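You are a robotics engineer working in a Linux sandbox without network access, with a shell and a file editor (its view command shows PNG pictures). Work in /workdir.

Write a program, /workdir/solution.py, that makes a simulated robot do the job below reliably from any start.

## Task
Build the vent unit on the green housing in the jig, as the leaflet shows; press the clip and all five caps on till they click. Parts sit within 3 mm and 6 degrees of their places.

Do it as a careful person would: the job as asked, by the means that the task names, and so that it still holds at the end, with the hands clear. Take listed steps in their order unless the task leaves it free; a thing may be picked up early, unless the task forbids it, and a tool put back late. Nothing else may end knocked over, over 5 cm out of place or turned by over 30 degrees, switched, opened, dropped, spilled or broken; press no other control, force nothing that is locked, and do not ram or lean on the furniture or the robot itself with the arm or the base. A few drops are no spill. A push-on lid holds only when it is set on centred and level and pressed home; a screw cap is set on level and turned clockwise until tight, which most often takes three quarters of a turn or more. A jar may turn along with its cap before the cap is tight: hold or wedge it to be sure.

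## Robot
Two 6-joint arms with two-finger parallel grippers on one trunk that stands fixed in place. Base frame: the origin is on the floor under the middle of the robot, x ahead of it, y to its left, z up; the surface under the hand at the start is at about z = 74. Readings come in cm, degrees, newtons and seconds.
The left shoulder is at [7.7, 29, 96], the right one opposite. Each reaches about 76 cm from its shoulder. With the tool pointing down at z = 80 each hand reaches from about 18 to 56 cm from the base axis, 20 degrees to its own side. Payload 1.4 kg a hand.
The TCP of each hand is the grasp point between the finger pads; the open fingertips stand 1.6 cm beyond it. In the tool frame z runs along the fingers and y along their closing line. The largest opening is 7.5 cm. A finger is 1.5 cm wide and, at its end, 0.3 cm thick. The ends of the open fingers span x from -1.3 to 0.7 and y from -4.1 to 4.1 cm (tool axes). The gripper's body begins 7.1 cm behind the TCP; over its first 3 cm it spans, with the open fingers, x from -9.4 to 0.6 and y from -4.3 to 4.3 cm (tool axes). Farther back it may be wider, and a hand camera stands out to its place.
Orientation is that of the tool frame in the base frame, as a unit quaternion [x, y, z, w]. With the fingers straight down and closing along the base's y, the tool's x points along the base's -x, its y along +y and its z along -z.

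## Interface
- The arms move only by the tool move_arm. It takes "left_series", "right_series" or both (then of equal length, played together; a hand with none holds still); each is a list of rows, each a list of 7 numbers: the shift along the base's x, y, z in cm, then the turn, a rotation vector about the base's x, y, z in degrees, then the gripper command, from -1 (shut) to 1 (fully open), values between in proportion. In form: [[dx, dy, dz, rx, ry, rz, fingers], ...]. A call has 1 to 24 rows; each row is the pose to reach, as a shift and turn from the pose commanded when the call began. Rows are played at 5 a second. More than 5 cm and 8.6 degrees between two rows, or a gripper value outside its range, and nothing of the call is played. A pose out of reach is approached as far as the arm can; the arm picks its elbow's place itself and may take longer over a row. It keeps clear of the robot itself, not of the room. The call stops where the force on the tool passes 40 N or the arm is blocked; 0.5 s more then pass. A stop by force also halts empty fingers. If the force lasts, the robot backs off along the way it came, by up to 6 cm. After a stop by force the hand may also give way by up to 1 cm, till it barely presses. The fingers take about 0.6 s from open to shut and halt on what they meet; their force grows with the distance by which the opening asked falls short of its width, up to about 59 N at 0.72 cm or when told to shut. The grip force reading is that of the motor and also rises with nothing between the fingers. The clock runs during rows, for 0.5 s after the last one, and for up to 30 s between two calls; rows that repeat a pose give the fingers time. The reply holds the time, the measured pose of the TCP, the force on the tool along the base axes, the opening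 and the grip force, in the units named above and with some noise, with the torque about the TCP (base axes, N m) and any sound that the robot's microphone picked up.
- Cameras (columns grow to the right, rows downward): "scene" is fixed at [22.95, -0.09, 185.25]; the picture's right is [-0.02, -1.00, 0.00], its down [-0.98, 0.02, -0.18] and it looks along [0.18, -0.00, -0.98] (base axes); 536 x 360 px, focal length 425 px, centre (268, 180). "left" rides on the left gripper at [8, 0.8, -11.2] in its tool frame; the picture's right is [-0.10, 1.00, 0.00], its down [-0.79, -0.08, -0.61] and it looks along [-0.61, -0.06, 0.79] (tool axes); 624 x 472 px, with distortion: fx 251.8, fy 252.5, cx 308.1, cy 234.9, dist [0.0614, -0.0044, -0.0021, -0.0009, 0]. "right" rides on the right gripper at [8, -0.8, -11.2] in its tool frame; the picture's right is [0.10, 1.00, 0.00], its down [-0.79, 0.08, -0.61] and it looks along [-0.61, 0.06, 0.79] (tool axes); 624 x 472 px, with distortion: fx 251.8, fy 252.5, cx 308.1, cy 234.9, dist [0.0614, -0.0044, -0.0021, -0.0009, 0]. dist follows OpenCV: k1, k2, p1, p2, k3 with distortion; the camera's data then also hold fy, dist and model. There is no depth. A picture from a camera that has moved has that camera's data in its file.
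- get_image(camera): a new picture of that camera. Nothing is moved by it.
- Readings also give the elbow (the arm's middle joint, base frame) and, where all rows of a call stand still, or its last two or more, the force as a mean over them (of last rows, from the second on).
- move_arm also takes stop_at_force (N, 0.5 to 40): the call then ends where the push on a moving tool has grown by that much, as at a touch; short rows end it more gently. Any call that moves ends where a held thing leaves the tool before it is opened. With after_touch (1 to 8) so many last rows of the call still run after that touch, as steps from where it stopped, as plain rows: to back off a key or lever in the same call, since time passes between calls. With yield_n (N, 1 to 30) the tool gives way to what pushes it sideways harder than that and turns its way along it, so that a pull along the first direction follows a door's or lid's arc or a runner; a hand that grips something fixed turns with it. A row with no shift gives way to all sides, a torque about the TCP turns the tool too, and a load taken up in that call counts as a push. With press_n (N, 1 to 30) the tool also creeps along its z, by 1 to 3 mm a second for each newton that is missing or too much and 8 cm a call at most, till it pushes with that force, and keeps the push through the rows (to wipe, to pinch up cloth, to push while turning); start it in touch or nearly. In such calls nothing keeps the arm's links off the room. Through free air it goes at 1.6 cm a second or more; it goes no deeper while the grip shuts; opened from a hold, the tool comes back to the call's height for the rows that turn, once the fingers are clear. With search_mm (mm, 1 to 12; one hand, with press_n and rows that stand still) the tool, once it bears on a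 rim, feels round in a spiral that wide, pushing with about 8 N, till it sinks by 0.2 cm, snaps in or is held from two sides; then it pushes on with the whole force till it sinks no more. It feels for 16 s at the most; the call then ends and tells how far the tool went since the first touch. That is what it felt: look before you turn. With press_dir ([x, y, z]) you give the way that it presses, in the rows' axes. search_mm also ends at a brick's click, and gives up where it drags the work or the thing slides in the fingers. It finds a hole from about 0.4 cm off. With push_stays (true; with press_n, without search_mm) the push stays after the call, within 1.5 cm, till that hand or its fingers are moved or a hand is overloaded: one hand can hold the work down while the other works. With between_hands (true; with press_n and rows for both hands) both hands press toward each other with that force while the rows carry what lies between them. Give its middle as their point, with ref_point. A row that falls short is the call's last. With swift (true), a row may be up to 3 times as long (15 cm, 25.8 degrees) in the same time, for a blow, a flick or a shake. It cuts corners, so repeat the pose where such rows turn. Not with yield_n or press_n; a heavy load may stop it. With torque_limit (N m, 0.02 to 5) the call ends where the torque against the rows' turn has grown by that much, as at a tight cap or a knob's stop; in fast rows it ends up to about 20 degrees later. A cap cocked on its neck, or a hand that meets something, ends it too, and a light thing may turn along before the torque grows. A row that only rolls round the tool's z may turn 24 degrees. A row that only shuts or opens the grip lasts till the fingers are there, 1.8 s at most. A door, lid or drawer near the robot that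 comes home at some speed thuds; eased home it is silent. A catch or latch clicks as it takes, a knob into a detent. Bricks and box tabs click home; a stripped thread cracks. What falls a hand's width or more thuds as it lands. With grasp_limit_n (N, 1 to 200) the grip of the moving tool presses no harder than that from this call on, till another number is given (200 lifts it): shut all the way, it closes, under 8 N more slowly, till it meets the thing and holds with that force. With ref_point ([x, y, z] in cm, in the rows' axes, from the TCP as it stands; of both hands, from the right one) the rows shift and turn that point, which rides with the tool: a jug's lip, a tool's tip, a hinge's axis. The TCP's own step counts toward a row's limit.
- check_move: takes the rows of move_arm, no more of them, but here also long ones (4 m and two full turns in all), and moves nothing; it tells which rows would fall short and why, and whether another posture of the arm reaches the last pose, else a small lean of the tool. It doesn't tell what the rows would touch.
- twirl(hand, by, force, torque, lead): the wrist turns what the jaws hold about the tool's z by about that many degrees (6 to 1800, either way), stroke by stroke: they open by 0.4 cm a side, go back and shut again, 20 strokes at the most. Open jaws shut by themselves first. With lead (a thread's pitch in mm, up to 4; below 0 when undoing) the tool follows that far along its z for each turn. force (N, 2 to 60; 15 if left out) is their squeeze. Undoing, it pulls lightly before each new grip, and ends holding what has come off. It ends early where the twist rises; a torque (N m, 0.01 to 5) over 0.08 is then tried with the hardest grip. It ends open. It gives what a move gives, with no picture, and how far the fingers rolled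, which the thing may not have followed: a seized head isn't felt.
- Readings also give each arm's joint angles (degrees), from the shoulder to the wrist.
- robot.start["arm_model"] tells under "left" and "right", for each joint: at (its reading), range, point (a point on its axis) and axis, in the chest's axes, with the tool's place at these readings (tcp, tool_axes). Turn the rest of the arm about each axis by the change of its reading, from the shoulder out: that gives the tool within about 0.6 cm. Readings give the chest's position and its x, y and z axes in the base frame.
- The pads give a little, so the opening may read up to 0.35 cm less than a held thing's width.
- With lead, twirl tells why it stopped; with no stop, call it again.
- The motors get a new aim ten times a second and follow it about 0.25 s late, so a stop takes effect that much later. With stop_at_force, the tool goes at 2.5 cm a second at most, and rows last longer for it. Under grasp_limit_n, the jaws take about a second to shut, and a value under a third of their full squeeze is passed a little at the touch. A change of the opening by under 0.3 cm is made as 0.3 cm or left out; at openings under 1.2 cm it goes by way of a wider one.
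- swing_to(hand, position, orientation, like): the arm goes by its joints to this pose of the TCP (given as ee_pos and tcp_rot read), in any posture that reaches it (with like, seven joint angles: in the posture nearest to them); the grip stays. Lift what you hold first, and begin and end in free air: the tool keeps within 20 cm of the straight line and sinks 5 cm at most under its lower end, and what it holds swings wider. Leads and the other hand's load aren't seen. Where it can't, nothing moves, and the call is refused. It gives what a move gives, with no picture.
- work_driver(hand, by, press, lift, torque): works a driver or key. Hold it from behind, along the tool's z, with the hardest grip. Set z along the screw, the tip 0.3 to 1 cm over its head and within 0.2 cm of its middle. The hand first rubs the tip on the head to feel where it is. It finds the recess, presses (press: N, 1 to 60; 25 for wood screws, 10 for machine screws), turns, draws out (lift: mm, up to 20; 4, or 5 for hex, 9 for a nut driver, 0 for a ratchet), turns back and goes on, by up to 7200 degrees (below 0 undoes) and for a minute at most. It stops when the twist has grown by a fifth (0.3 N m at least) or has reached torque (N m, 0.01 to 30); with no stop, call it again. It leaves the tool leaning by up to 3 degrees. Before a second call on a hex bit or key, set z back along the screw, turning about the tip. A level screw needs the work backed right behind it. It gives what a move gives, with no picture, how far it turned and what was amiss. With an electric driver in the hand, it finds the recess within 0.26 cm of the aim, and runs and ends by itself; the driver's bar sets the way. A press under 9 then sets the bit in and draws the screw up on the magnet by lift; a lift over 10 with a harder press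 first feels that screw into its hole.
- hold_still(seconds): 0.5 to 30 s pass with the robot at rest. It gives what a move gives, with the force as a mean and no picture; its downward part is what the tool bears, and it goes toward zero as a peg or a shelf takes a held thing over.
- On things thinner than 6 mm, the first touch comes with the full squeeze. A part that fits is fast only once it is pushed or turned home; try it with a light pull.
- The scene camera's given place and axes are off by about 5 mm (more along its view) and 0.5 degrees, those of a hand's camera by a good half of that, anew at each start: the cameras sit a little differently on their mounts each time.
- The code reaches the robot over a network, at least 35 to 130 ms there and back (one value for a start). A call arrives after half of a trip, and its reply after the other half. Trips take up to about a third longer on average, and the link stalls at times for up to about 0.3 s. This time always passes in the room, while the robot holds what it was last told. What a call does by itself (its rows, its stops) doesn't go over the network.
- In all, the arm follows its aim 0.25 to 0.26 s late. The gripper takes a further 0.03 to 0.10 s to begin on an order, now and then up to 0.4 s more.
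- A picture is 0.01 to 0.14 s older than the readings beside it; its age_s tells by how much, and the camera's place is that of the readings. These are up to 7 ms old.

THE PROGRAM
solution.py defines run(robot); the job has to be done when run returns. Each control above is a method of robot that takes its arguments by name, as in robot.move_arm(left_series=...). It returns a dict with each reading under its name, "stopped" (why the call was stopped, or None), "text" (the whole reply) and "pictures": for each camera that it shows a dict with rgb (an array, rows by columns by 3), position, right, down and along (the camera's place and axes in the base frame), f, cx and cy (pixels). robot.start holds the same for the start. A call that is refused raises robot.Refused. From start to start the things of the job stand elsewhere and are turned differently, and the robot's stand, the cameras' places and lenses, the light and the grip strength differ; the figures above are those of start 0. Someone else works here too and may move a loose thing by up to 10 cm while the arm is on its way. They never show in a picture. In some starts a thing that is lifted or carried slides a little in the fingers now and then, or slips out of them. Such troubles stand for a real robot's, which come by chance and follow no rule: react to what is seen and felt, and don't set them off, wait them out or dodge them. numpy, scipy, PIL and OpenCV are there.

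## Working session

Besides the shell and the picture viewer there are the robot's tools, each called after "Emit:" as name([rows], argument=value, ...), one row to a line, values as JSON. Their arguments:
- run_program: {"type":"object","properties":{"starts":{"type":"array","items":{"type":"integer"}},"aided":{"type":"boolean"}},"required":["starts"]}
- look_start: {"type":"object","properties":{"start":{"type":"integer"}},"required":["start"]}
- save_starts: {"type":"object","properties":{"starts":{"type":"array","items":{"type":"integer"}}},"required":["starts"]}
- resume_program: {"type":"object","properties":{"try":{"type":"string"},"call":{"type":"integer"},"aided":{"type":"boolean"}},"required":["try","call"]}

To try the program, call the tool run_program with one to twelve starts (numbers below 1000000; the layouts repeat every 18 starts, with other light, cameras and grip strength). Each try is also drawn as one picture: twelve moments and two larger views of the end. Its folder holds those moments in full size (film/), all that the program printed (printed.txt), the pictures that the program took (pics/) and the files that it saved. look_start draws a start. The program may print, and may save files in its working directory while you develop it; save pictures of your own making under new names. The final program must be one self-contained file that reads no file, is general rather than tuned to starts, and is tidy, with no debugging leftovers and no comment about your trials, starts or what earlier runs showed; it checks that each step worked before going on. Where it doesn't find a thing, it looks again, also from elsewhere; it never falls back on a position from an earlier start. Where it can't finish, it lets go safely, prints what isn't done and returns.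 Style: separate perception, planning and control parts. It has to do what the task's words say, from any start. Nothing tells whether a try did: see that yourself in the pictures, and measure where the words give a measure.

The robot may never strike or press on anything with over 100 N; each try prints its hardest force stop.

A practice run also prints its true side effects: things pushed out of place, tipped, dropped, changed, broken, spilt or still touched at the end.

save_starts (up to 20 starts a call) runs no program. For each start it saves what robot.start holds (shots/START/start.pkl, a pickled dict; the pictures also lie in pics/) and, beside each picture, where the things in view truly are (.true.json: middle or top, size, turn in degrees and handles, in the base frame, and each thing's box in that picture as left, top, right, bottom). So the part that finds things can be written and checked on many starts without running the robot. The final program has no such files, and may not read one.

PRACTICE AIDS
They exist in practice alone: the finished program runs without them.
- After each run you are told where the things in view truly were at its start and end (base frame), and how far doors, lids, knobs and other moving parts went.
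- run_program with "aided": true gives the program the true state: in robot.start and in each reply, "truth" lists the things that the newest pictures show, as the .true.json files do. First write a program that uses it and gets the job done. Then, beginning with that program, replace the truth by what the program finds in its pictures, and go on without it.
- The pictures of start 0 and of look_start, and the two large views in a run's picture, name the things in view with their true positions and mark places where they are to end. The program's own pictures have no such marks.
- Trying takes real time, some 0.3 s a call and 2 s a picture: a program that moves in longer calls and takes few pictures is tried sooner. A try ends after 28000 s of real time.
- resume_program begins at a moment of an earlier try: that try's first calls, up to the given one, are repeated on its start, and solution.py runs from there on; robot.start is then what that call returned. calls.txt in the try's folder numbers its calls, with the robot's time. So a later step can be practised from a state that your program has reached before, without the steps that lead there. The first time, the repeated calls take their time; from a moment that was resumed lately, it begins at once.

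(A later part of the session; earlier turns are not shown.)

```bash
cd /workdir; cat src/d_kinematics.py src/e_plan.py
```

```text
# ======================================================================================
# Planning: the arms' kinematics and their calibration
# ======================================================================================

# An elbow is kept bent by this much: near a straight one the force readings run wild.
LEAST_BEND = 17.0
TRUNK_CORNER = np.array([16.7, 49.0, 86.2])
HAND_CORNERS = np.vstack([block.corners for block in hand_shape(WIDEST).blocks + [CAMERA_BODY]])


class Chain:
    """An arm's joints as the robot describes them.  Works on rows of joint angles."""

    def __init__(self, start, side):
        model = start["arm_model"][side]
        ranges = np.array(model["range"], float)
        self.used = np.flatnonzero(ranges[:, 1] > ranges[:, 0])
        self.limits, self.home = ranges[self.used].T, np.array(model["at"])[self.used]
        chest = pose(start["chest position"], np.array(start["chest axes"]).T)
        self.points = apply(chest, np.array(model["point"])[self.used])
        self.axes = unit(np.array(model["axis"])[self.used] @ chest[:3, :3].T)
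        self.end = chest @ pose(model["tcp"], Rotation.from_matrix(np.array(model["tool_axes"]).T).as_matrix())
        self.cross = np.cross(np.eye(3), self.axes[:, None])
        upper, fore = np.diff(self.points[1:4], axis=0)
        self.straight = self.home[2] - np.degrees(np.arctan2(np.cross(upper, fore) @ self.axes[2], upper @ fore))

    def links(self, joints):
        """The tool's poses, and the points and axes of the joints."""
        angles = np.radians(np.reshape(joints, (-1, 6)) - self.home)[..., None, None]
        turns = np.eye(3) + np.sin(angles) * self.cross + (1 - np.cos(angles)) * (self.cross @ self.cross)
        steps = np.tile(np.eye(4), turns.shape[:2] + (1, 1))
        steps[..., :3, :3], steps[..., :3, 3] = turns, self.points - (turns @ self.points[..., None])[..., 0]
        for k in range(1, 6):
            steps[:, k] = steps[:, k - 1] @ steps[:, k]
        points = (steps[..., :3, :3] @ self.points[..., None])[..., 0] + steps[..., :3, 3]
        return steps[:, 5] @ self.end, points, (steps[..., :3, :3] @ self.axes[..., None])[..., 0]

    def forward(self, joints):
        return self.links(joints)[0].reshape(np.shape(joints)[:-1] + (4, 4))

    def refine(self, joints, tool):
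        """Coarse readings of the joints, made to agree with the reading of the tool's pose."""
        now, points, axes = (rows[0] for rows in self.links(joints))
        J = np.hstack([np.radians(np.cross(axes, now[:3, 3] - points)), axes])
        error = np.r_[(tool - now)[:3, 3], turn_of(tool @ inverse(now))]
        return joints + J @ np.linalg.solve(J.T @ J + np.diag([0.03] * 3 + [1.5] * 3), error)

    def solve(self, tools, seed=None, margin=0.0, offsets=0.0):
        """Joint angles that, with offsets added, come nearest to these poses, and by how far they miss them."""
        goals = np.reshape(tools, (-1, 4, 4))
        joints = np.tile(self.home if seed is None else seed, (len(goals), 1))
        if seed is None:
            wrist, aim = self.points[4] - self.points[0], apply(goals @ inverse(self.end), self.points[4]) - self.points[0]
            joints[:, 0] += self.axes[0, 2] * wrap(heading_of(aim) - heading_of(wrist))
        low, high = self.limits + [[margin], [-margin]]
        low[2] = max(low[2], self.straight + LEAST_BEND)
        misses, busy = np.zeros(len(goals)), np.arange(len(goals))
        for _ in range(30):
            now, points, axes = self.links(joints[busy] + offsets)
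            twist = Rotation.from_matrix(goals[busy, :3, :3] @ now[:, :3, :3].transpose(0, 2, 1)).as_rotvec()
            error = np.hstack([goals[busy, :3, 3] - now[:, :3, 3], 20 * twist])
            misses[busy] = np.linalg.norm(error, axis=1)
            J = np.concatenate([np.cross(axes, now[:, None, :3, 3] - points), 20 * axes], 2)
            damping = (0.01 + 0.3 * np.minimum(misses[busy], 10))[:, None, None] * np.eye(6)
            for _ in range(2):
                step = np.degrees(np.linalg.solve(J @ J.transpose(0, 2, 1) + damping, J @ error[..., None]))[..., 0]
                at_limit = np.where(step < 0, joints[busy] <= low, joints[busy] >= high)
                if not at_limit.any():
                    break
                J[at_limit] = 0
            step *= 20 / np.maximum(np.abs(step).max(1, keepdims=True), 20)
            moved = np.clip(joints[busy] + step, low, high)
            going = np.abs(moved - joints[busy]).max(1) > 2e-3
            joints[busy], busy = moved, busy[going]
            if not len(busy):
                break
        return joints.reshape(np.shape(tools)[:-2] + (6,)), misses.reshape(np.shape(tools)[:-2])

    def bend(self, joints):
        return joints[..., 2] - self.straight

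    def slack(self, joints):
        """About how many degrees these joint angles keep from their limits and from the trunk."""
        room = np.minimum(joints - self.limits[0], self.limits[1] - joints).min(-1)
        tools = self.forward(joints)[..., :3, :]
        gap = (np.abs(tools[..., :3] @ HAND_CORNERS.T + tools[..., 3:]) - TRUNK_CORNER[:, None]).max(-2).min(-1)
        return np.minimum(room, 3 * gap)


class Calibration:
    """Where a hand's camera truly is, in the jig's axes, at given joint readings; learnt from views of the jig."""

    # Spreads of the joints' offsets, of their sag, of the base's pose and of the camera's mount.
    SPREAD = np.r_[0.7, 1, 1, 3.5, 3, 3.5, 0.01, 0.7, 0.7, 0.7, 0.5, 0.2,
                   3, 3, 1, 0.2, 0.2, 2.5, 0.35, 0.35, 0.35, 0.35, 0.35, 0.35]
    SCATTER = np.square([0.06, 0.06, 0.06, 0.12, 0.12, 0.12])
    LEVERS = np.array([50, 50, 30, 15, 15, 5])

    def __init__(self, chain, base, mount):
        self.chain, self.base, self.mount = chain, base, mount
        self.errors = np.zeros(len(self.SPREAD))
        self.joints, self.cameras, self.weights = [], [], []

    def _bends(self, joints):
        tools, points, axes = self.chain.links(joints)
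        weight = apply(tools, [-3.5, 0, -11])[:, None]
        return (np.cross(weight - points, -UP) * axes).sum(-1) / self.LEVERS

    def _cameras(self, joints, bends, errors):
        tools = self.chain.forward(joints + errors[:6] + errors[6:12] * bends)
        return nudged(self.base, errors[12:18]) @ tools @ nudged(self.mount, errors[18:])

    def camera(self, joints):
        return self._cameras(joints, self._bends(joints)[0], self.errors)

    def solve(self, cameras, seed=None, margin=0.0):
        """The joint readings at which the camera has these poses, and by how far they miss them."""
        base, mount = nudged(self.base, self.errors[12:18]), nudged(self.mount, self.errors[18:])
        joints, misses = self.chain.solve(inverse(base) @ cameras @ inverse(mount), seed, margin, self.errors[:6])
        return joints - self.errors[6:12] * self._bends(joints).reshape(joints.shape), misses

    def learn(self, joints, camera, information):
        self.joints.append(joints)
        self.cameras.append(inverse(camera))
        covariance = np.linalg.inv(information) + np.diag(self.SCATTER)
        self.weights.append(np.linalg.cholesky(np.linalg.inv(covariance)).T)
        joints, backs, weights = np.array(self.joints), np.array(self.cameras), np.array(self.weights)
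        bends = self._bends(joints)

        def misses(x):
            D = backs @ self._cameras(joints, bends, x)
            steps = np.hstack([D[:, :3, 3], Rotation.from_matrix(D[:, :3, :3]).as_rotvec(degrees=True)])
            return (weights @ steps[..., None]).ravel()

        for scale in (30, 4) if len(joints) < 8 else (4,):
            self.errors = robust_fit(misses, scale ** 2, self.errors, information_of(*self.SPREAD), scale, 2)[0]


# ======================================================================================
# Planning: grasps, views and ways
# ======================================================================================

LEANS = (-14, 0, 7, 14, 21, 27, 32, 37, 42, 46, 50, 53)
TRAVEL = 8.0
MARGIN = 2.5
DRAG_OPENING, DRAG_LENGTH = 4.0, 4.5

# The move of a part to a place; seat is None where that place is on the table.
Transfer = namedtuple("Transfer", "cost part arm grasp place seat")
# A fingertip's touch on a part, as the tool's pose about the part's place, and the pull that follows.
Drag = namedtuple("Drag", "cost part arm touch tip pull")
cost_of = attrgetter("cost")


def hand_axes(yaw, lean):
    """The tool's axes when it points down, leant by so much toward a heading."""
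    return turn([0, 0, yaw]) @ turn([0, -lean, 0]) @ np.diag([-1.0, 1.0, -1.0])


def grasp_of(kind, yaw, lean, along=0.0):
    """The tool's pose in the axes of the part that it holds."""
    axes = hand_axes(0, lean)
    pad = axes @ [0.6 * np.sin(np.radians(lean)) - 0.05, 0, TIP]
    lowest = min(axes[2] @ [x, 0, TIP] for x in FINGER_SECTIONS[0][1:3])
    return flat_pose([0, 0, 0], yaw) @ pose([along - pad[0], 0, kind.tips - lowest], axes)


@lru_cache(maxsize=None)
def grasps_of(kind):
    """A row of grasps, all round the part, for each way of holding it; and what speaks against each row."""
    yaws, alongs = ((0, 180), (0, -1.5, -3)) if kind is FILTER else (range(0, 360, 10), (0,))
    ways = list(itertools.product(LEANS, alongs))
    grasps = np.array([[grasp_of(kind, yaw, lean, along) for yaw in yaws] for lean, along in ways])
    return grasps, np.array([(lean / 18) ** 2 + (along / 3) ** 2 for lean, along in ways])


@lru_cache(maxsize=None)
def hand_bounds(opening):
    """The planes that bound each piece of a hand, with room round its body and its camera, and all its corners."""
    blocks = hand_shape(opening).blocks + [CAMERA_BODY]
    planes = np.array([np.resize(b.planes, (8, 4)) - [0, 0, 0, 0.5 * (b.stuff == ANY)] for b in blocks], np.float32)
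    return planes, np.vstack([b.corners for b in blocks])


class Obstacles:
    """Points on the things that a hand must not meet.  Walls are known only roughly, and are given more room."""

    def __init__(self, bench, without=None):
        self.things = bench.things(without)
        points = np.vstack([apply(T, shape.rows[:, :3]) for shape, T in self.things])
        points = points[np.unique((points / 0.35).round(), axis=0, return_index=True)[1]]
        points = points[points[:, 2] > 0.1]
        self.points = np.vstack([points, bench.walls]).astype(np.float32)
        self.room = np.r_[np.zeros(len(points)), np.full(len(bench.walls), 2.0)]

    def room_at(self, place):
        """How far the nearest thing is from a place on the table."""
        return np.linalg.norm(self.points[:, :2] - place[:2], axis=1).min()

    def tops(self, points):
        """The height of what is under, or over, each of these points."""
        eye = 1000 * UP
        rays = unit(np.reshape(points, (-1, 3)) - eye)
        return np.maximum(eye[2] + cast(self.things, eye, rays)[0] * rays[:, 2], 0).reshape(np.shape(points)[:-1])

    def clearance(self, tool, opening):
        """How far a hand stays from all things, and its camera from the table."""
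        planes, _ = hand_bounds(opening)
        points = apply(inverse(tool), self.points).astype(np.float32)
        near = np.all((points > [-14, -11, -24]) & (points < [14, 11, 5]), axis=1)
        gaps = (planes[..., :3] @ points[near].T + planes[..., 3:]).max(1)
        gaps = np.maximum(gaps - self.room[near], gaps / 4)
        return min(gaps.min(initial=3.0), apply(tool, CAMERA_BODY.corners)[:, 2].min() - 0.1)


def fingertips(opening):
    _, front, back, inner, outer = FINGER_SECTIONS[0]
    return np.array([(x, side * (opening / 2 + y), TIP) for x in (front + 0.1, back - 0.1) for side in (-1, 1)
                     for y in (inner, outer + 0.1)])


def effort(arm, tools, obstacles, opening, spare_bend=0.5):
    """How awkward each of these poses is for an arm; infinite where it can't have them with some bend to spare."""
    flat = tools.reshape(-1, 4, 4)
    costs = np.full(len(flat), np.inf)
    outward = heading_of(flat[:, :3, 3] - arm.foot())
    twist = wrap(heading_of(-flat[:, :3, 0]) - outward)
    tips = fingertips(opening) @ flat[:, :3, :3].transpose(0, 2, 1) + flat[:, None, :3, 3]
    tried = np.flatnonzero((np.abs(twist) < 112) & (tips[..., 2] > obstacles.tops(tips)).all(1))
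    joints, misses = arm.solve(np.array([flat[tried], flat[tried] + pose(5 * UP) - np.eye(4)]), margin=MARGIN)
    slack, bends = arm.chain.slack(joints).min(0), arm.chain.bend(joints).min(0)
    for k, miss, room, bend in zip(tried, misses.max(0), slack, bends):
        spare = bend - LEAST_BEND
        gap = obstacles.clearance(flat[k], opening) if miss < 0.05 and room > 1.5 and spare > spare_bend else 0
        if gap > 0.1:
            costs[k] = 4 / room + 6 / spare + (30 / bend) ** 2 + 0.5 / min(gap, 1.5) + (twist[k] / 70) ** 2
    return costs.reshape(tools.shape[:-2])


def open_for(kind):
    """How wide the fingers are when they come to a part, and when they leave it."""
    return kind.width + 2.0, kind.width + 0.9


def pick_efforts(arm, kind, place, obstacles, spare_bend):
    return effort(arm, place @ grasps_of(kind)[0], obstacles, open_for(kind)[0], spare_bend)


def put_efforts(arm, kind, place, obstacles):
    return effort(arm, place @ grasps_of(kind)[0], obstacles, open_for(kind)[1])


def best_transfer(part, arm, picks, puts, target, seat=None):
    """The best grasp for taking a part and setting it on a target, turned in any way that looks the same."""
    grasps, drawbacks = grasps_of(part.kind)
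    count = grasps.shape[1]
    steps = range(0, count, max(count * part.kind.period // 360, 1))
    costs = np.array([picks + np.roll(puts, -step, 1) for step in steps]) + drawbacks[:, None]
    step, way, yaw = np.unravel_index(costs.argmin(), costs.shape)
    place = target @ flat_pose([0, 0, 0], steps[step] * 360 / count)
    return Transfer(costs.min(), part, arm, grasps[way, yaw], place, seat)


def approaches_to(seat):
    """Poses at which a part can be let go for a seat, and what speaks against each.

    A damper slides the last bit down its pin.  A filter may go in tilted, and then drops into its slot.
    """
    if seat.kind is DAMPER:
        return [(seat.pose, 0.0), (shifted(seat.pose, 0.5 * UP), 1.0), (shifted(seat.pose, UP), 1.5)]
    if seat.kind is not FILTER:
        return [(seat.pose, 0.0)]
    options = [(seat.pose, 0.0)]
    for tilt in (6, 10, 14, 18, 22, 26):
        sine, cosine = np.sin(np.radians(tilt)), np.cos(np.radians(tilt))
        depth = min((SLOT_WIDTH * cosine - FILTER.width * (1 - sine ** 2 / 2)) / sine, 1.6)
        options.append((seat.pose @ pose((seat.entry - FLOOR - depth) * UP, turn([tilt, 0, 0])), 1 + (tilt / 8) ** 2))
    return options


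def spiral(radius, twist):
    """Small moves of a part round its place, by which it finds its pins."""
    shares = np.r_[0, np.linspace(0.4, 1, 19), 0.8, 0.5, 0.25, 0]
    angles = np.radians(60) * np.arange(len(shares))
    return [flat_pose(share * radius * np.array([np.cos(angle), np.sin(angle), 0]), share * twist * np.sin(0.7 * angle))
            for share, angle in zip(shares, angles)]


def slot_strokes(end):
    """Moves of a filter whose one end (1 or -1) is dipped into its slot.

    That end is wiggled in and drawn to the slot's back, where the other end fits; then the filter is levelled.
    """
    moves = []
    for k in range(44):
        along = np.interp(k, (15, 28, 39, 43), (-0.25, 0.9, 0.9, 0))
        dip = np.interp(k, (31, 39), (4, 0))
        across = np.interp(k, (0, 14, 18, 39, 43), (0.25, 0.5, 0.35, 0.35, 0)) * np.sin(k * np.pi / 4)
        twist = np.interp(k, (15, 20, 39, 43), (0, 2, 2, 0)) * np.sin(k * np.pi / 3)
        moves.append(pose([end * along, across, 0], turn([0, end * dip, twist])))
    return moves


def searches_for(kind, toward_camera):
    """How a part is first held over its place, and the moves by which it then finds its way in."""
    if kind is FILTER:
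        strokes = slot_strokes(np.sign(toward_camera[0]))
        return strokes[0], [strokes, spiral(0.7, 1.5)]
    return np.eye(4), [spiral(radius, 1.5 * bool(kind.period)) for radius in (0.45, 0.7)]


def swung(tool, shift):
    """The tool turned about the wrist, so that the fingertips move aside by about this much."""
    axes = turn(np.degrees(np.cross(tool[:3, 2], shift) / 20)) @ tool[:3, :3]
    return pose(apply(tool, -20 * UP), axes) @ pose(20 * UP)


def free_spots(bench, part):
    """Places on the table, near the jig, where a part can be set down to be taken anew."""
    obstacles, radius = Obstacles(bench, part), part.kind.radius
    spots = [np.array([x, y, 0.0]) for x in range(-18, 7, 3) for y in range(-24, 25, 3)]
    return [pose(spot) for spot in spots if obstacles.room_at(spot) > radius + 2.8 and bench.is_table(spot, radius + 1.5)]


def plan_transfer(arms, bench, seat, spare_bend):
    """The next move for a seat: a part goes to it, or else to a spot from where that is easier; None if none can."""
    kind, parts = seat.kind, bench.loose_of(seat.kind)
    around = {part: Obstacles(bench, part) for part in parts}
    picks = {part: {arm: pick_efforts(arm, kind, part.pose, around[part], spare_bend) for arm in arms}
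             for part in parts}
    puts = [(arm, put_efforts(arm, kind, target, around[parts[0]]) + drawback, target)
            for arm in arms for target, drawback in approaches_to(seat)]

    def to_seat(part, picks):
        return min((best_transfer(part, arm, picks[arm], *put, seat) for arm, *put in puts), key=cost_of)

    best = min((to_seat(part, picks[part]) for part in parts), key=cost_of)
    limit = best.cost - 1.5
    if best.cost > 5.5 and kind is not FILTER:
        part = min(parts, key=lambda part: min(costs.min() for costs in picks[part].values()))
        spots = sorted(free_spots(bench, part), key=lambda spot: sum(gap_between(spot, pose(a.foot())) ** 2 for a in arms))
        for spot in spots[:18:3]:
            there = {arm: pick_efforts(arm, kind, spot, around[part], spare_bend) for arm in arms}
            first = min((best_transfer(part, arm, picks[part][arm], there[arm], spot) for arm in arms), key=cost_of)
            cost = 0.3 * first.cost + to_seat(part, there).cost
            if cost < limit:
                best, limit = first, cost
    return best if np.isfinite(best.cost) else None


def plan_drag(arms, bench, part):
    """How a part beyond any grasp is drawn nearer; None if it can't be.

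    A hand reaches farther when it lies on its side.  Its lower fingertip is laid on the part's far edge.
    """
    kind, obstacles, options = part.kind, Obstacles(bench, part), []
    for arm, lean, side in itertools.product(arms, range(56, 76, 3), (-1, 1)):
        outward = flat_pose([0, 0, 0], heading_of(part.pose[:3, 3] - arm.foot()))
        tip = np.array([0, side * (DRAG_OPENING / 2 + FINGER_SECTIONS[0][4]), TIP])
        axes = hand_axes(0, lean) @ turn([0, 0, -90 * side])
        touch = outward @ pose([kind.width / 2, 0, kind.height], axes) @ pose(-tip)
        tool = shifted(touch, part.pose[:3, 3])
        pull = -DRAG_LENGTH * outward[:3, 0]
        way = np.array([shifted(tool, share * pull) for share in (0, 0.5, 1)])
        cost = effort(arm, way, obstacles, DRAG_OPENING).max() + lean / 4
        room = min(obstacles.room_at(part.pose[:3, 3] + share * pull) for share in (0.5, 1)) - kind.radius
        if kind is not FILTER and np.isfinite(cost) and room > 0.3 and lowest_point(tool, DRAG_OPENING) > 0.3:
            options.append(Drag(cost, part, arm, touch, tip, pull))
    return min(options, key=cost_of, default=None)


def plan_move(arms, bench, seat):
    """The next move for a seat.  A part is rather drawn nearer than taken at the very end of an arm's reach."""
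    return (plan_transfer(arms, bench, seat, 8) or plan_drag(arms, bench, bench.loose_of(seat.kind)[0])
            or plan_transfer(arms, bench, seat, 0.5))


def plan_view(arm, obstacles, point, distance, lean, twist=0.0):
    """Joint angles at which a hand's camera has a point in plain view under its fingers; None if there are none."""
    outward = heading_of(point - arm.foot())
    sight = unit([-0.3, 0, 1])
    options = itertools.product((0, 8, -8, 16, -16, 24, 32), (0, 4, 8), (twist, twist / 2, 0))
    for more_lean, farther, yaw in sorted(options, key=lambda o: abs(o[0]) + o[1] + abs(o[2] - twist)):
        axes = hand_axes(outward + yaw, lean + more_lean)
        tool = pose(point - axes @ ((distance + farther) * sight + arm.mount[:3, 3]), axes)
        joints, miss = arm.solve(tool, margin=2 * MARGIN)
        reached = miss < 0.05 and arm.chain.slack(joints) > MARGIN and arm.chain.bend(joints) > LEAST_BEND + 5
        if reached and lowest_point(tool, arm.opening) > TRAVEL and obstacles.clearance(tool, WIDEST) > 1.5:
            return joints
    return None


def lowest_point(tool, opening, load=None):
    """The height of the lowest point of a hand and of the part that it holds, whose pose is in the tool's axes."""
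    points = hand_bounds(round(opening, 1))[1]
    if load is not None:
        points = np.vstack([points, apply(load.pose, load.kind.shape.rows[::3, :3])])
    return apply(tool, points)[:, 2].min()


def straight_way(arm, start, tool):
    """Joint angles along a straight line from where these joint angles hold the tool to another pose."""
    begin = arm.tool_at(start)
    step = step_between(begin, tool)
    count = int(np.linalg.norm(step[:3]) + np.linalg.norm(step[3:]) / 3) + 1
    return arm.solve(np.array([nudged(begin, step * k / count) for k in range(1, count + 1)]), start, 0.6)[0]


def plan_way(arm, obstacles, goal, load=None):
    """Joint angles that lead up, across over everything, and down to the goal's joint angles."""
    ways = []
    for higher, back in ((0, 0), (2, 0), (2, 6), (6, 12), (12, 12)):
        ends = []
        for joints in (arm.joints, goal):
            tool = arm.tool_at(joints)
            rise = max(TRAVEL + higher - lowest_point(tool, arm.opening, load), 0)
            ends.append(np.vstack([joints, straight_way(arm, joints, shifted(tool, rise * UP))]))
        across = np.linspace(ends[0][-1], ends[1][-1], 13)[1:-1]
        tools = np.array([arm.tool_at(joints) for joints in across])
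        for tool, share in zip(tools, np.sin(np.linspace(0, np.pi, 13)[1:-1])):
            tool[:3, 3] += back * share * unit((arm.foot() - tool[:3, 3]) * [1, 1, 0])
            tool[2, 3] += max(TRAVEL + higher - lowest_point(tool, arm.opening, load), 0)
        across = np.array([arm.solve(tool, seed, MARGIN)[0] for tool, seed in zip(tools, across)])
        gap = min(obstacles.clearance(arm.tool_at(joints), round(arm.opening, 1)) for joints in across)
        ways.append((gap, np.vstack([ends[0], across, ends[1][::-1]])))
        if gap > 0.5:
            break
    return max(ways, key=lambda way: way[0])[1]


def timed(chain, way, pace):
    """Rows of joint angles along a way, evenly spaced, that set off and arrive gently."""
    tools = chain.forward(way)
    turns = Rotation.from_matrix(tools[1:, :3, :3] @ tools[:-1, :3, :3].transpose(0, 2, 1)).magnitude()
    lengths = np.max([np.abs(np.diff(way, axis=0)[:, :3]).max(1) / 4.5, np.abs(np.diff(way, axis=0)).max(1) / 7,
                      np.linalg.norm(np.diff(tools[:, :3, 3], axis=0), axis=1) / 3.8, np.degrees(turns) / 7], 0)
    marks = np.r_[0, np.cumsum(lengths + 1e-6)] / pace
    for count in itertools.count(1):
        speeds = np.minimum(1, np.minimum(np.arange(count) + 1, count - np.arange(count)) / 3)
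        if speeds.sum() >= marks[-1]:
            break
    at = np.cumsum(speeds) / speeds.sum() * marks[-1]
    return np.stack([np.interp(at, marks, angles) for angles in way.T], 1)
```

```bash
cd /workdir; cat src/f_control.py
```

```text
# ======================================================================================
# Control
# ======================================================================================

# A part that gets this far beside its place is sliding off what should guide it.
ASTRAY = 0.6


class Trouble(Exception):
    """A step has not worked."""


class Lost(Trouble):
    """A part isn't where it was believed to be: at this point."""

    def __init__(self, why, point):
        super().__init__(why)
        self.point = point


def heard_click(reply):
    return any(line.startswith("heard") and ("snap" in line or "click" in line) for line in reply["text"].splitlines())


class Arm:
    """One arm with its gripper and camera.  Its poses are in the jig's axes and are those of the true fingers."""

    LAG = np.array([0.15, 0.35, 0.2, 0.22, 0.2, 0.25])
    STIFFNESS = np.array([80, 80, 80, 10, 10, 10])
    DRAG = 0.5
    MOST_ROWS = 24

    def __init__(self, robot, side):
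        self.robot, self.side = robot, side
        self.chain = Chain(robot.start, side)
        self._read(robot.start)
        self.aim, self.grip, self.load = self.joints, 1.0, None
        self.first_picture = Picture(robot.start["pictures"][side])
        given = inverse(self.chain.forward(self.joints)) @ self.first_picture.given
        self.mount = find_mount(self.first_picture, given, self.opening)[0]
        self.calibration, self.correction = None, np.eye(4)
        self.drag, self.clicked = self.DRAG, False
        self.relax()

    def _read(self, reply):
        tool = pose(reply[self.side + "_ee_pos"], Rotation.from_quat(reply[self.side + "_tcp_rot"]).as_matrix())
        self.joints = self.chain.refine(np.array(reply[self.side + "_joint angles"])[self.chain.used], tool)
        self.opening = max(reply[self.side + "_gripper_width"], 0.0)

    def foot(self):
        return apply(self.calibration.base, self.chain.points[0])

    def camera_at(self, joints):
        return self.correction @ self.calibration.camera(joints)

    def tool_at(self, joints):
        return self.camera_at(joints) @ inverse(self.mount)

    def tool(self):
        return self.tool_at(self.joints)

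    def solve(self, tools, seed=None, margin=0.0):
        return self.calibration.solve(inverse(self.correction) @ tools @ self.mount, seed, margin)

    def hand(self):
        """The hand and its load, in the camera's axes."""
        things = [(hand_shape(self.opening), np.eye(4))] + ([] if self.load is None else [self.load.thing()])
        return seen_from(self.mount, things)

    def holds(self, kind):
        return -0.35 < self.opening - kind.width < 0.2

    def look(self):
        picture = Picture(self.robot.get_image(camera=self.side)["pictures"][self.side])
        return View(picture, self.camera_at(self.joints), self.hand())

    def learn(self, camera, information):
        """Takes in where the camera has been seen to be."""
        self.calibration.learn(self.joints, camera, information)
        self.correction = camera @ inverse(self.calibration.camera(self.joints))

    def relax(self):
        """Aims at where the arm is.  That ends any push, and makes the aim known again."""
        self.aim = self.joints
        tool, like = self.chain.forward(self.aim), np.zeros(7)
        like[self.chain.used] = self.aim
        try:
            self._read(self.robot.swing_to(hand=self.side, position=tool[:3, 3].tolist(), like=like.tolist(),
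                                           orientation=Rotation.from_matrix(tool[:3, :3]).as_quat().tolist()))
        except self.robot.Refused:
            pass

    def play(self, rows, **options):
        """Plays rows of joint angles in one call."""
        begin = self.chain.forward(self.aim)
        series = [[float(v) for v in (*(tool - begin)[:3, 3], *turn_of(tool @ inverse(begin)), self.grip)]
                  for tool in self.chain.forward(np.array(rows))]
        reply = self.robot.move_arm(**{self.side + "_series": series}, **options)
        self._read(reply)
        self.aim = rows[-1]
        self.clicked |= heard_click(reply)
        if reply["stopped"] or "out of reach" in reply["text"]:
            self.relax()
            self._read(self.robot.hold_still(seconds=1))
        if self.load and not self.holds(self.load.kind):
            load, self.load = self.load, None
            raise Lost("the %s has slipped out of the fingers" % load.kind.name, (self.tool() @ load.pose)[:3, 3])
        return reply

    def play_all(self, rows):
        for some in np.array_split(rows, -(-len(rows) // self.MOST_ROWS)):
            stopped = self.play(some)["stopped"]
            if stopped:
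                raise Trouble("the %s arm was stopped: %s" % (self.side, stopped))

    def follow(self, way, pace=1.0):
        """Moves along a way of joint angles, aiming a little beyond its end to make up for friction."""
        rows = timed(self.chain, np.vstack([self.aim, way]), pace)
        heading = np.clip((rows[-1] - np.vstack([self.joints, rows])[-min(4, len(rows) + 1)]) / 0.3, -1, 1)
        self.play_all(np.vstack([rows[:-1], [rows[-1] + self.LAG * heading] * 2, rows[-1:]]))
        if np.abs(self.joints - self.aim).max() > 1.2:
            self._read(self.robot.hold_still(seconds=1))

    def travel(self, obstacles, goal):
        """Goes up, across and down to these joint angles."""
        way = plan_way(self, obstacles, goal, self.load)
        self.correction, self.drag = np.eye(4), self.DRAG
        self.follow(way)

    def move_to(self, tool, pace=0.35):
        self.follow(straight_way(self, self.aim, tool), pace)

    def lower(self, tool, point, step, tolerance=np.inf, steering=0.5, patience=0.9):
        """Feels its way down to a pose in steps, keeping a point of the tool over its place.

        Tells whether it got there.  It gives up, resting on what is in the way, when the aim has run ahead of the
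        tool by patience more than it needs to in free air.
        """
        aim, goal = self.tool_at(self.aim), apply(tool, point)
        miss, waits = apply(self.tool(), point) - goal, 0
        while True:
            down = np.clip(miss[2], 0.15, step) if miss[2] > 0.08 else min(miss[2] + 0.2, 0)
            waits += down <= 0
            if waits > 3 or (down == 0 and np.linalg.norm(miss[:2]) < tolerance):
                return True
            twist = wrap(heading_of(self.tool()[:3, 1]) - heading_of(tool[:3, 1]))
            place = apply(aim, point) - np.r_[steering * miss[:2], down]
            aim = flat_pose(place, -steering * twist) @ pose([0, 0, 0], aim[:3, :3]) @ pose(-point)
            rows = np.linspace(self.aim, self.solve(aim, self.aim, 0.3)[0], 2 + int(abs(down) / 0.4))[1:]
            stopped = self.play(rows)["stopped"]
            before, miss = miss, apply(self.tool(), point) - goal
            lead = (apply(self.tool(), point) - place)[2]
            if (before - miss)[2] > 0.7 * down > 0:
                self.drag = np.clip(lead, 0.3, 1.2)
            if stopped or lead > self.drag + patience or (not steering and np.linalg.norm(miss[:2]) > ASTRAY):
                return False

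    def bearing(self, point, force):
        """By how much the soft joints have to be aimed off to push a point of the tool straight down with a force."""
        heights = np.array([apply(self.tool_at(self.joints + 0.1 * axis), point)[2] for axis in np.eye(6)])
        levers = (heights - apply(self.tool(), point)[2]) / 100 / np.radians(0.1)
        return -np.degrees(force * levers / self.STIFFNESS)

    def rub(self, tools, point):
        """Bears down lightly with a point of the tool and moves along these poses, at the height where it rests."""
        def resting(tools):
            height = apply(self.tool(), point)[2]
            return self.solve(np.array([shifted(T, (height - apply(T, point)[2]) * UP) for T in tools]), self.joints, 0.3)[0]

        self.play_all(resting(tools) + self.bearing(point, 2.5))
        self.play(np.linspace(self.aim, resting(tools[-1:])[0], 3)[1:])

    def press(self, point, forces):
        """Pushes a point of the tool straight down, harder and harder, till it clicks or begins to slide aside."""
        rest, start = self.joints, apply(self.tool(), point)
        for force in forces:
            reply = self.play(np.linspace(self.aim, rest + self.bearing(point, force), 4)[1:])
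            slid = np.linalg.norm((apply(self.tool(), point) - start)[:2])
            note('    push', force, self.clicked, apply(self.tool(), point) - start, np.array(reply[self.side + '_contact_force']))  #dev
            if self.clicked or reply["stopped"] or slid > 0.4 + 0.03 * force:
                break
        self.play(np.linspace(self.aim, rest, 7)[1:])

    def ask_opening(self, opening):
        """The fingers go to this opening with the next move."""
        self.grip = float(np.clip(2 * opening / WIDEST - 1, -1, 1))

    def set_opening(self, opening, **options):
        self.ask_opening(opening)
        self.play([self.aim] * 3, **options)
```

```bash
cd /workdir; cat src/g_job.py; cat t14.py
```

```text
# ======================================================================================
# The job
# ======================================================================================

# Views of the jig for calibration: distance, lean and twist.
JIG_VIEWS = ((36, 10, 0), (28, 25, 30), (24, 0, -30), (21, 20, 0))
# Points that an arm looks at to find the parts: ahead of its foot, and toward the other arm.
TABLE_VIEWS = ((56, 18), (54, -8), (30, -10), (27, 20))
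# How far an arm gives, unseen by its readings, at a light touch.
GIVE = 0.03
# Pushes, in newtons, with which a part is pressed on.
PUSHES = (7, 12, 16, 20, 25, 30, 35)
# By how much the goes at a seat aim beside it: along the hand's heading, and across.
SHIFTS = ((0, 0), (0, 0), (0.13, 0), (-0.13, 0), (0, 0.13), (0, -0.13))


class Stuck(Exception):
    """The job can't be finished."""


class Job:
    """Finds the things, and fits the parts one after the other."""

    def __init__(self, robot):
        self.robot, self.bench = robot, Bench()
        self.arms = [Arm(robot, side) for side in ("left", "right")]
        scene = Picture(robot.start["pictures"]["scene"])
        jig = guess_jig(View(scene, scene.given, []),
                        [View(arm.first_picture, arm.first_picture.given, arm.hand()) for arm in self.arms])
        for arm in self.arms:
            arm.calibration = Calibration(arm.chain, inverse(jig), arm.mount)
        self.active = None

    # ---- Getting about

    def beside(self, arm, ahead, inward, height=0.0):
        """A point given from an arm's foot: ahead, and toward the other arm."""
        foot = arm.chain.points[0]
        point = apply(arm.calibration.base, [foot[0] + ahead, foot[1] - np.sign(foot[1]) * inward, foot[2]])
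        return np.r_[point[:2], height]

    def park(self, arm):
        place = self.beside(arm, 22, -6, 24)
        tool = pose(place, hand_axes(heading_of(place - arm.foot()), 0))
        arm.travel(Obstacles(self.bench), arm.solve(tool, margin=MARGIN)[0])

    def send(self, arm, joints, without=None):
        """Takes an arm somewhere, once the other is out of its way."""
        for other in self.arms:
            if other is not arm and self.active is not arm:
                self.park(other)
        self.active = arm
        arm.travel(Obstacles(self.bench, without), joints)

    def view_of(self, arm, point, distance, lean, twist=0.0):
        joints = plan_view(arm, Obstacles(self.bench), point, distance, lean, twist)
        if joints is None:
            return None
        self.send(arm, joints)
        return arm.look()

    # ---- Finding the things

    def anchor(self, arm, view, doubt):
        """Corrects a view's camera, and the arm's calibration, by the jig in it.  Tells whether that worked."""
        fit = find_camera(view, self.bench, doubt)
        if fit.support < (0.5 if doubt > 2 else 0.3) or len(fit.edges.points) < 60:
            return False
        view.camera = fit.pose
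        arm.learn(fit.pose, fit.information)
        return True

    def calibrate(self, arm):
        views = []
        for distance, lean, twist in JIG_VIEWS * 2:
            view = self.view_of(arm, 2 * UP, distance, lean, twist)
            if view is None:
                continue
            if self.anchor(arm, view, 5 if views else 10):
                views.append(view)
            elif not views:
                place, score = match_marks(view, JIG_MARKS, 90)
                if score > 0.35:
                    arm.calibration.base = inverse(place) @ arm.calibration.base
            if len(views) == len(JIG_VIEWS):
                return views
        raise Trouble("the %s hand's camera can't make out the jig" % arm.side)

    def take_stock(self, views):
        """Adds to the bench what these views show of the things that are lacking."""
        bench = self.bench
        if bench.rack is None:
            found = [rack for rack in (find_rack(view, bench) for view in views) if rack]
            bench.rack = max(found, key=lambda rack: rack[1])[0] if found else None
        sightings = [part for kind in bench.missing() for view in views for part in find_parts(view, kind, bench)]
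        bench.loose += merge_sightings(sightings, bench.loose + bench.fitted)

    def table_spots(self, arm, distance):
        return [(arm, self.beside(arm, ahead, inward), distance, 25 if ahead > 40 else 0) for ahead, inward in TABLE_VIEWS]

    def survey(self):
        views = []
        for arm in self.arms[::-1]:
            views += self.calibrate(arm)
            views += filter(None, (self.view_of(*spot) for spot in self.table_spots(arm, 38)))
        self.bench.walls, self.bench.off_table = find_walls(views), find_off_table(views)
        self.take_stock(views)

    def search(self, kind, point=None):
        """Looks for one more part of a kind: round a point, then all over the table, and then from nearer by."""
        known = len(self.bench.loose_of(kind))
        spots = [] if point is None else [(self.active, point * [1, 1, 0], *view) for view in ((30, 0), (40, 15))]
        spots += [spot for distance in (38, 27) for arm in self.arms for spot in self.table_spots(arm, distance)]
        for view in filter(None, (self.view_of(*spot) for spot in spots)):
            self.take_stock([view])
            if len(self.bench.loose_of(kind)) > known:
                return True
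        return False

    # ---- Taking a part

    def forget(self, part, why):
        self.bench.loose.remove(part)
        return Lost(why % part.kind.name, part.pose[:3, 3])

    def measure(self, arm, part, spread, height_spread, reach):
        """Refines the pose of a loose part from a new picture.  Tells whether it is to be seen."""
        prior = information_of(spread, spread, height_spread, 0.3, 0.3, 3)
        fit = arm.look().fit(part.kind.shape, part.pose, prior, self.bench.things(part), reach)
        note('  measure %.2f/%.2f' % (fit.support, fit.score), (fit.pose - part.pose)[:3, 3])  #dev
        if fit.score > 0.55:
            part.pose = flat_pose(fit.pose[:3, 3], yaw_of(fit.pose if part.kind.period else part.pose))
        return fit.score > 0.55

    def feel_table(self, arm, part, grasp):
        """Touches the table with the fingers on both sides of a part, and tells at what height they meet it."""
        touched = not arm.lower(shifted(part.pose @ grasp, -(part.kind.tips + 1.5) * UP), TIP * UP, 0.4)
        height = lowest_point(arm.tool(), arm.opening) + GIVE
        note('  table', touched, height)  #dev
        if not touched or abs(height) > 0.6 + 0.02 * np.linalg.norm(part.pose[:2, 3]):
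            raise self.forget(part, "the fingers didn't come down beside the %s")
        return height

    def take(self, arm, part, grasp):
        kind = part.kind
        arm.ask_opening(open_for(kind)[0])
        self.send(arm, arm.solve(shifted(part.pose @ grasp, 6 * UP), margin=MARGIN)[0])
        if not self.measure(arm, part, 0.8, 0.25, 16):
            raise self.forget(part, "the %s isn't where it was")
        sight = (part.pose - arm.camera_at(arm.joints))[:3, 3]
        arm.move_to(shifted(part.pose @ grasp, (1.6 - kind.tips if kind.small else 0.7) * UP), 0.5)
        if kind.small:
            part.pose = shifted(part.pose, sight * (self.feel_table(arm, part, grasp) - part.pose[2, 3]) / sight[2])
            arm.move_to(shifted(part.pose @ grasp, 0.1 * UP))
        self.measure(arm, part, 0.2 if kind.small else 0.3, 0.1 if kind.small else 0.15, 8)
        arm.lower(part.pose @ grasp, TIP * UP, 0.3, 0.15)
        error = (arm.tool() - part.pose @ grasp)[:3, 3]  #dev
        arm.set_opening(0, grasp_limit_n=kind.squeeze)
        held = inverse(arm.tool()) @ part.pose
        note('  take', arm.side, 'lean %.0f' % (180 - tilt_of(grasp)), 'err', error, (arm.tool() - part.pose @ grasp)[:3, 3], 'open', arm.opening)  #dev
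        if not arm.holds(kind):
            arm.set_opening(open_for(kind)[0])
            raise self.forget(part, "the fingers have missed the %s")
        axis = apply(held, (kind.tips + 0.4) * UP)
        self.bench.loose.remove(part)
        arm.load = Load(kind, shifted(held, [0, -axis[1], 0]), part.pose)

    def draw_nearer(self, drag):
        """Lays a fingertip on a part and slides it over the table."""
        arm, part = drag.arm, drag.part

        def touch(height):
            return shifted(drag.touch, part.pose[:3, 3] + height * UP)

        arm.ask_opening(DRAG_OPENING)
        self.send(arm, arm.solve(touch(4), margin=MARGIN)[0])
        if not self.measure(arm, part, 0.8, 0.25, 16):
            raise self.forget(part, "the %s isn't where it was")
        arm.move_to(touch(0.8))
        if arm.lower(touch(-1.2), drag.tip, 0.3):
            raise self.forget(part, "the fingertip has missed the %s")
        start = arm.tool()
        note('  drag from', (start - touch(0))[:3, 3], 'lean %.0f' % (180 - tilt_of(start)), 'bend %.0f' % arm.chain.bend(arm.joints))  #dev
        arm.rub([shifted(start, share * drag.pull) for share in np.linspace(0, 1, 24)], drag.tip)
        part.pose = shifted(part.pose, (arm.tool() - start)[:3, 3] * [1, 1, 0])
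        arm.move_to(shifted(arm.tool(), 3 * UP))

    def let_go(self, arm):
        """Opens the fingers and lifts them off the part.  A filter that leans is first pushed upright."""
        arm.relax()
        load, arm.load = arm.load, None
        arm.set_opening(open_for(load.kind)[1])
        leaning = (arm.tool() @ load.pose)[:3, 2] * [1, 1, 0]
        if load.kind is FILTER and np.linalg.norm(leaning) > 0.08:
            arm.move_to(swung(arm.tool(), -0.6 * unit(leaning) - 1.7 * leaning), 0.15)
        arm.move_to(shifted(arm.tool(), 4 * UP))

    def set_down(self, arm, place):
        load = arm.load
        tool = place @ inverse(load.pose if load.kind is FILTER else load.taken)
        self.send(arm, arm.solve(shifted(tool, 2.5 * UP), margin=1)[0])
        arm.lower(shifted(tool, -1.2 * UP), load.pose[:3, 3], 0.4)
        self.bench.loose.append(Part(load.kind, level(arm.tool() @ load.pose, place[2, 3])))
        self.let_go(arm)

    # ---- Fitting a part

    def sight(self, arm):
        """Finds the unit and the held part in one picture."""
        view = arm.look()
        before = arm.tool() @ arm.load.pose  #dev
        fit = find_load(view, arm.mount, arm.load, self.bench)
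        if max(fit.score, fit.support) > 0.5 and fit.score > 0.35:
            arm.load.move_hinge(fit.pose)
            view = View(view.picture, view.camera, arm.hand())
        middle = arm.tool() @ arm.load.pose  #dev
        ok = self.anchor(arm, view, 1)
        note('  load %.2f/%.2f' % (fit.support, fit.score), len(fit.edges.points), arm.load.slip, 'moved', (middle - before)[:3, 3], 'anchor', ok, (arm.tool() @ arm.load.pose - middle)[:3, 3])  #dev

    def correct_by_touch(self, arm, height, leeway):
        """The held part rests on something this high, or has sunk in by up to leeway.

        That tells how far it is along the camera's line of sight.
        """
        self.sight(arm)
        tool, load = arm.tool(), arm.load
        sight = unit((tool @ (load.pose - arm.mount))[:3, 3])
        error = height - (tool @ load.pose)[2, 3]
        note('  touch error', error, error / sight[2])  #dev
        if error < leeway and abs(error / sight[2]) < 1.1:
            load.taken, load.doubt = shifted(load.pose, tool[:3, :3].T @ sight * error / sight[2]), 0.1
            load.move_hinge(load.hinge)

    def is_in(self, arm, place):
        """Whether the held part has got down to its place; a large one has to be seen to be down all round."""
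        load = arm.load
        miss = (arm.tool() @ load.pose - place)[:3, 3]
        if miss[2] > 0.35 or np.linalg.norm(miss[:2]) > ASTRAY:
            return False
        if load.kind.small:
            return True
        self.sight(arm)
        rim = load.kind.shape.high * [(1, 0, 0), (-1, 0, 0), (0, 1, 0), (0, -1, 0)]
        note('  rim', (apply(arm.tool() @ load.pose, rim) - apply(place, rim))[:, 2])  #dev
        return (apply(arm.tool() @ load.pose, rim) - apply(place, rim))[:, 2].max() < 0.5

    def insert(self, arm, seat, place):
        """One go at putting the held part on its seat.  Tells whether it has got there."""
        load, bottom = arm.load, place[2, 3]
        first, searches = searches_for(load.kind, apply(inverse(place), arm.camera_at(arm.joints)[:3, 3]))
        mouth = seat.entry + load.kind.radius * abs(first[2, 0])

        def at(height, move=first):
            return shifted(place, (height - bottom) * UP) @ move @ inverse(load.pose)

        def lower(height, step, move=first, **how):
            return arm.lower(at(height, move), load.pose[:3, 3], step, **how)

        def miss():
            return (arm.tool() @ load.pose - place)[:3, 3]

        def where():  #dev
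            P = arm.tool() @ load.pose  #dev
            return np.r_[(P - place)[:2, 3], P[2, 3], turn_of(P @ inverse(place))]  #dev

        arm.move_to(at(seat.entry + 2.0))
        lower(mouth + 0.7, 0.45)
        self.sight(arm)
        if load.kind is not FILTER and tilt_of(inverse(load.pose) @ load.taken) > 12:
            raise Trouble("the %s has turned in the fingers" % load.kind.name)
        free = lower(mouth + 0.25, 0.15, tolerance=0.06, patience=0.45)
        note('  gate', free, where())  #dev
        for count, moves in enumerate([[first]] + searches):
            if count:
                if load.kind.small:
                    self.correct_by_touch(arm, seat.entry, 0.4 * (count - 1))
                arm.rub([at(bottom, move) for move in moves], load.pose[:3, 3])
                note('  stir', where())  #dev
            if lower(seat.entry - 0.7, 0.3, moves[-1], steering=0, patience=0.45):
                lower(bottom - (0 if load.kind is DAMPER else 0.6), 0.5, moves[-1], steering=0)
            note('  down', where(), arm.drag)  #dev
            if load.kind.clicks and not arm.clicked and miss()[2] < 0.6:
                arm.press(load.pose[:3, 3], PUSHES)
                note('  press', arm.clicked, where(), arm.opening)  #dev
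            if arm.clicked if load.kind.clicks else (count or load.kind is not FILTER) and self.is_in(arm, place):
                return True
            if np.linalg.norm(miss()[:2]) > ASTRAY + 0.3:
                break
        return False

    def put(self, arm, seat, place):
        above = place @ pose((seat.entry + 2.0 - place[2, 3]) * UP)
        self.send(arm, arm.solve(above @ inverse(arm.load.pose), margin=1)[0])
        self.sight(arm)
        arm.clicked = False
        ahead = turn([0, 0, heading_of(arm.tool()[:3, 1]) - 90])
        if not any(self.insert(arm, seat, shifted(place, ahead @ [*shift, 0])) for shift in SHIFTS):
            raise Trouble("the %s won't go on" % seat.kind.name)
        self.sight(arm)  #dev
        note('  seated: in-hand error', (arm.tool() @ arm.load.pose - place)[:3, 3], 'camera at', (arm.camera_at(arm.joints) - place)[:3, 3])  #dev
        self.let_go(arm)

    def confirm(self, arm, part):
        """Looks whether a fitted part sits on its place: from where the hand is, and then from elsewhere."""
        views = [(arm, 0)] + [(viewer, twist) for viewer in sorted(self.arms, key=lambda other: other is not arm)
                              for twist in (35, -35)]
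        for viewer, twist in views:
            view = self.view_of(viewer, part.pose[:3, 3], 22, 15, twist) if twist else arm.look()
            if view:
                self.anchor(viewer, view, 2 if twist else 1)
                if sits_well(view, part, self.bench):
                    return
        self.bench.fitted.remove(part)
        why = "the %s doesn't sit on its place" % part.kind.name
        raise Trouble(why) if self.search(part.kind, part.pose[:3, 3]) else Stuck(why)

    def advance(self, seat):
        """Makes one move for a seat.  Tells whether that has filled it."""
        kind = seat.kind
        if not self.bench.loose_of(kind) and not self.search(kind):
            raise Stuck("no %s is to be found" % kind.name)
        transfer = plan_move(self.arms, self.bench, seat)
        if transfer is None:
            raise Stuck("no arm reaches the %s and its place" % kind.name)
        if isinstance(transfer, Drag):
            self.draw_nearer(transfer)
            return False
        note(kind.name, 'cost %.1f' % transfer.cost, transfer.part.pose[:2, 3], '->', transfer.place[:3, 3], 'tilt %.0f' % tilt_of(transfer.place))  #dev
        arm = transfer.arm
        self.take(arm, transfer.part, transfer.grasp)
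        if not transfer.seat:
            self.set_down(arm, transfer.place)
            return False
        self.put(arm, seat, transfer.place)
        self.bench.fitted.append(Part(kind, seat.pose))
        if not kind.clicks:
            self.confirm(arm, self.bench.fitted[-1])
        return True

    def free_hand(self):
        """Lifts the hand at work clear, and sets down what it still holds."""
        arm = self.active
        arm.move_to(shifted(arm.tool(), 3 * UP))
        if arm.load:
            self.set_down(arm, arm.load.origin)

    def fill(self, seat):
        """Brings a part to a seat, and begins anew where a step doesn't work."""
        for _ in range(8):
            try:
                if self.advance(seat):
                    return
            except Trouble as trouble:
                print("Beginning this step anew:", trouble)
                note('  TROUBLE', trouble)  #dev
                self.free_hand()
                if isinstance(trouble, Lost):
                    self.search(seat.kind, trouble.point)
        raise Stuck("the %s can't be fitted" % seat.kind.name)

    def withdraw(self):
        """Leaves the work with empty hands, well clear of it."""
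        if self.active is not None:
            with suppress(Trouble, self.robot.Refused):
                if self.active.load:
                    self.free_hand()
            with suppress(Trouble, self.robot.Refused):
                self.park(self.active)


def run(robot):
    job = Job(robot)
    try:
        job.survey()
        for seat in SEATS:
            job.fill(seat)
    except (Stuck, Trouble, robot.Refused) as why:
        print("Stopping:", why)
    job.withdraw()
    left = [seat.kind.name for seat in SEATS[len(job.bench.fitted):]]
    print("Not fitted: " + ", ".join(left) if left else "The vent unit is built; the clip and all five caps clicked.")
"""t14.py SEED N LAYOUTS : planner coverage with random arm offsets (SEED 0: none); prints only the hard moves"""
from rv import *
import json
class FakeArm(Arm):
    def __init__(s,st,side,H,d):
        s.side=side; s.chain=Chain(st,side); s.mount=nominal_mount(st,side); s.calibration=Calibration(s.chain,pose([-H[0]+d[0]*.42,-H[1]+d[1]*.42,-74]),s.mount); s.correction=np.eye(4); s.joints=s.aim=s.chain.home; s.opening=7.5; s.load=None
        s.calibration.errors[3:6]=d
nm={'brass bush':BUSH,'fan wheel':FAN,'pleated filter':FILTER,'rubber damper':DAMPER,'slotted vent cover':COVER,'spindle clip':CLIP,'corner cap':CAP,'dust cap':DUST_CAP}
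seed,N=map(int,sys.argv[1:3]); W0=load('025_start16')['walls']; W0=W0[W0[:,0]>14.5]
for s in map(int,sys.argv[3:]):
  for n in range(N):
    d=np.array([[[-5.5,0,0]]*2,[[-3,4,0],[-3,-4,0]],[[5.5,0,0]]*2,[[-3,-4,0],[-3,4,0]]][n]) if seed else np.zeros((2,3))
    st=pickle.load(open(f'shots/{s}/start.pkl','rb')); H=HOUS[s]; B=Bench(); B.rack=pose([9,25.95,0]); B.walls=W0
    T={(t['name'],tuple(t['centre'])):t for c in('scene','left','right') for t in json.load(open(f'shots/{s}/pics/000_{c}.true.json'))['things'] if t['name'] in nm}
    B.loose=[Part(nm[t['name']],flat_pose([t['centre'][0]-H[0],t['centre'][1]-H[1],1.2 if 'filter' in t['name'] else 0],t['yaw'])) for t in T.values()]
    B.off_table=np.array([(-21,y) for y in range(-60,60)])
    arms=[FakeArm(st,h,H,e) for h,e in zip(('left','right'),d)]; o=[]; t=time.time()
    for seat in SEATS:
        if not B.loose_of(seat.kind): continue
        for k in range(4):
            tr=plan_move(arms,B,seat)
            if tr is None: part=B.loose_of(seat.kind)[0]; o.append('NONE-%s%s'%(seat.kind.name.split()[-1],part.pose[:2,3].round())); break
            part=tr.part
            if isinstance(tr,Drag): o.append('DRAG-'+seat.kind.name.split()[-1]); part.pose=shifted(part.pose,tr.pull); continue
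            i=tr.seat
            if tr.cost>11: o.append('%s%s%.0f/%.0f%s'%(seat.kind.name.split()[-1][:3],tr.arm.side[0].upper(),180-tilt_of(tr.grasp),tr.cost,'>' if not i else 't%.0f'%tilt_of(tr.place) if tilt_of(tr.place)>1 else '+%.1f'%(tr.place-seat.pose)[2,3] if (tr.place-seat.pose)[2,3]>.1 else ''))
            if i: break
            part.pose=tr.place
        B.loose.remove(part); B.fitted.append(Part(seat.kind,seat.pose))
    if o: print(s,n,' '.join(o),'%.0fs'%(time.time()-t),flush=True)
```

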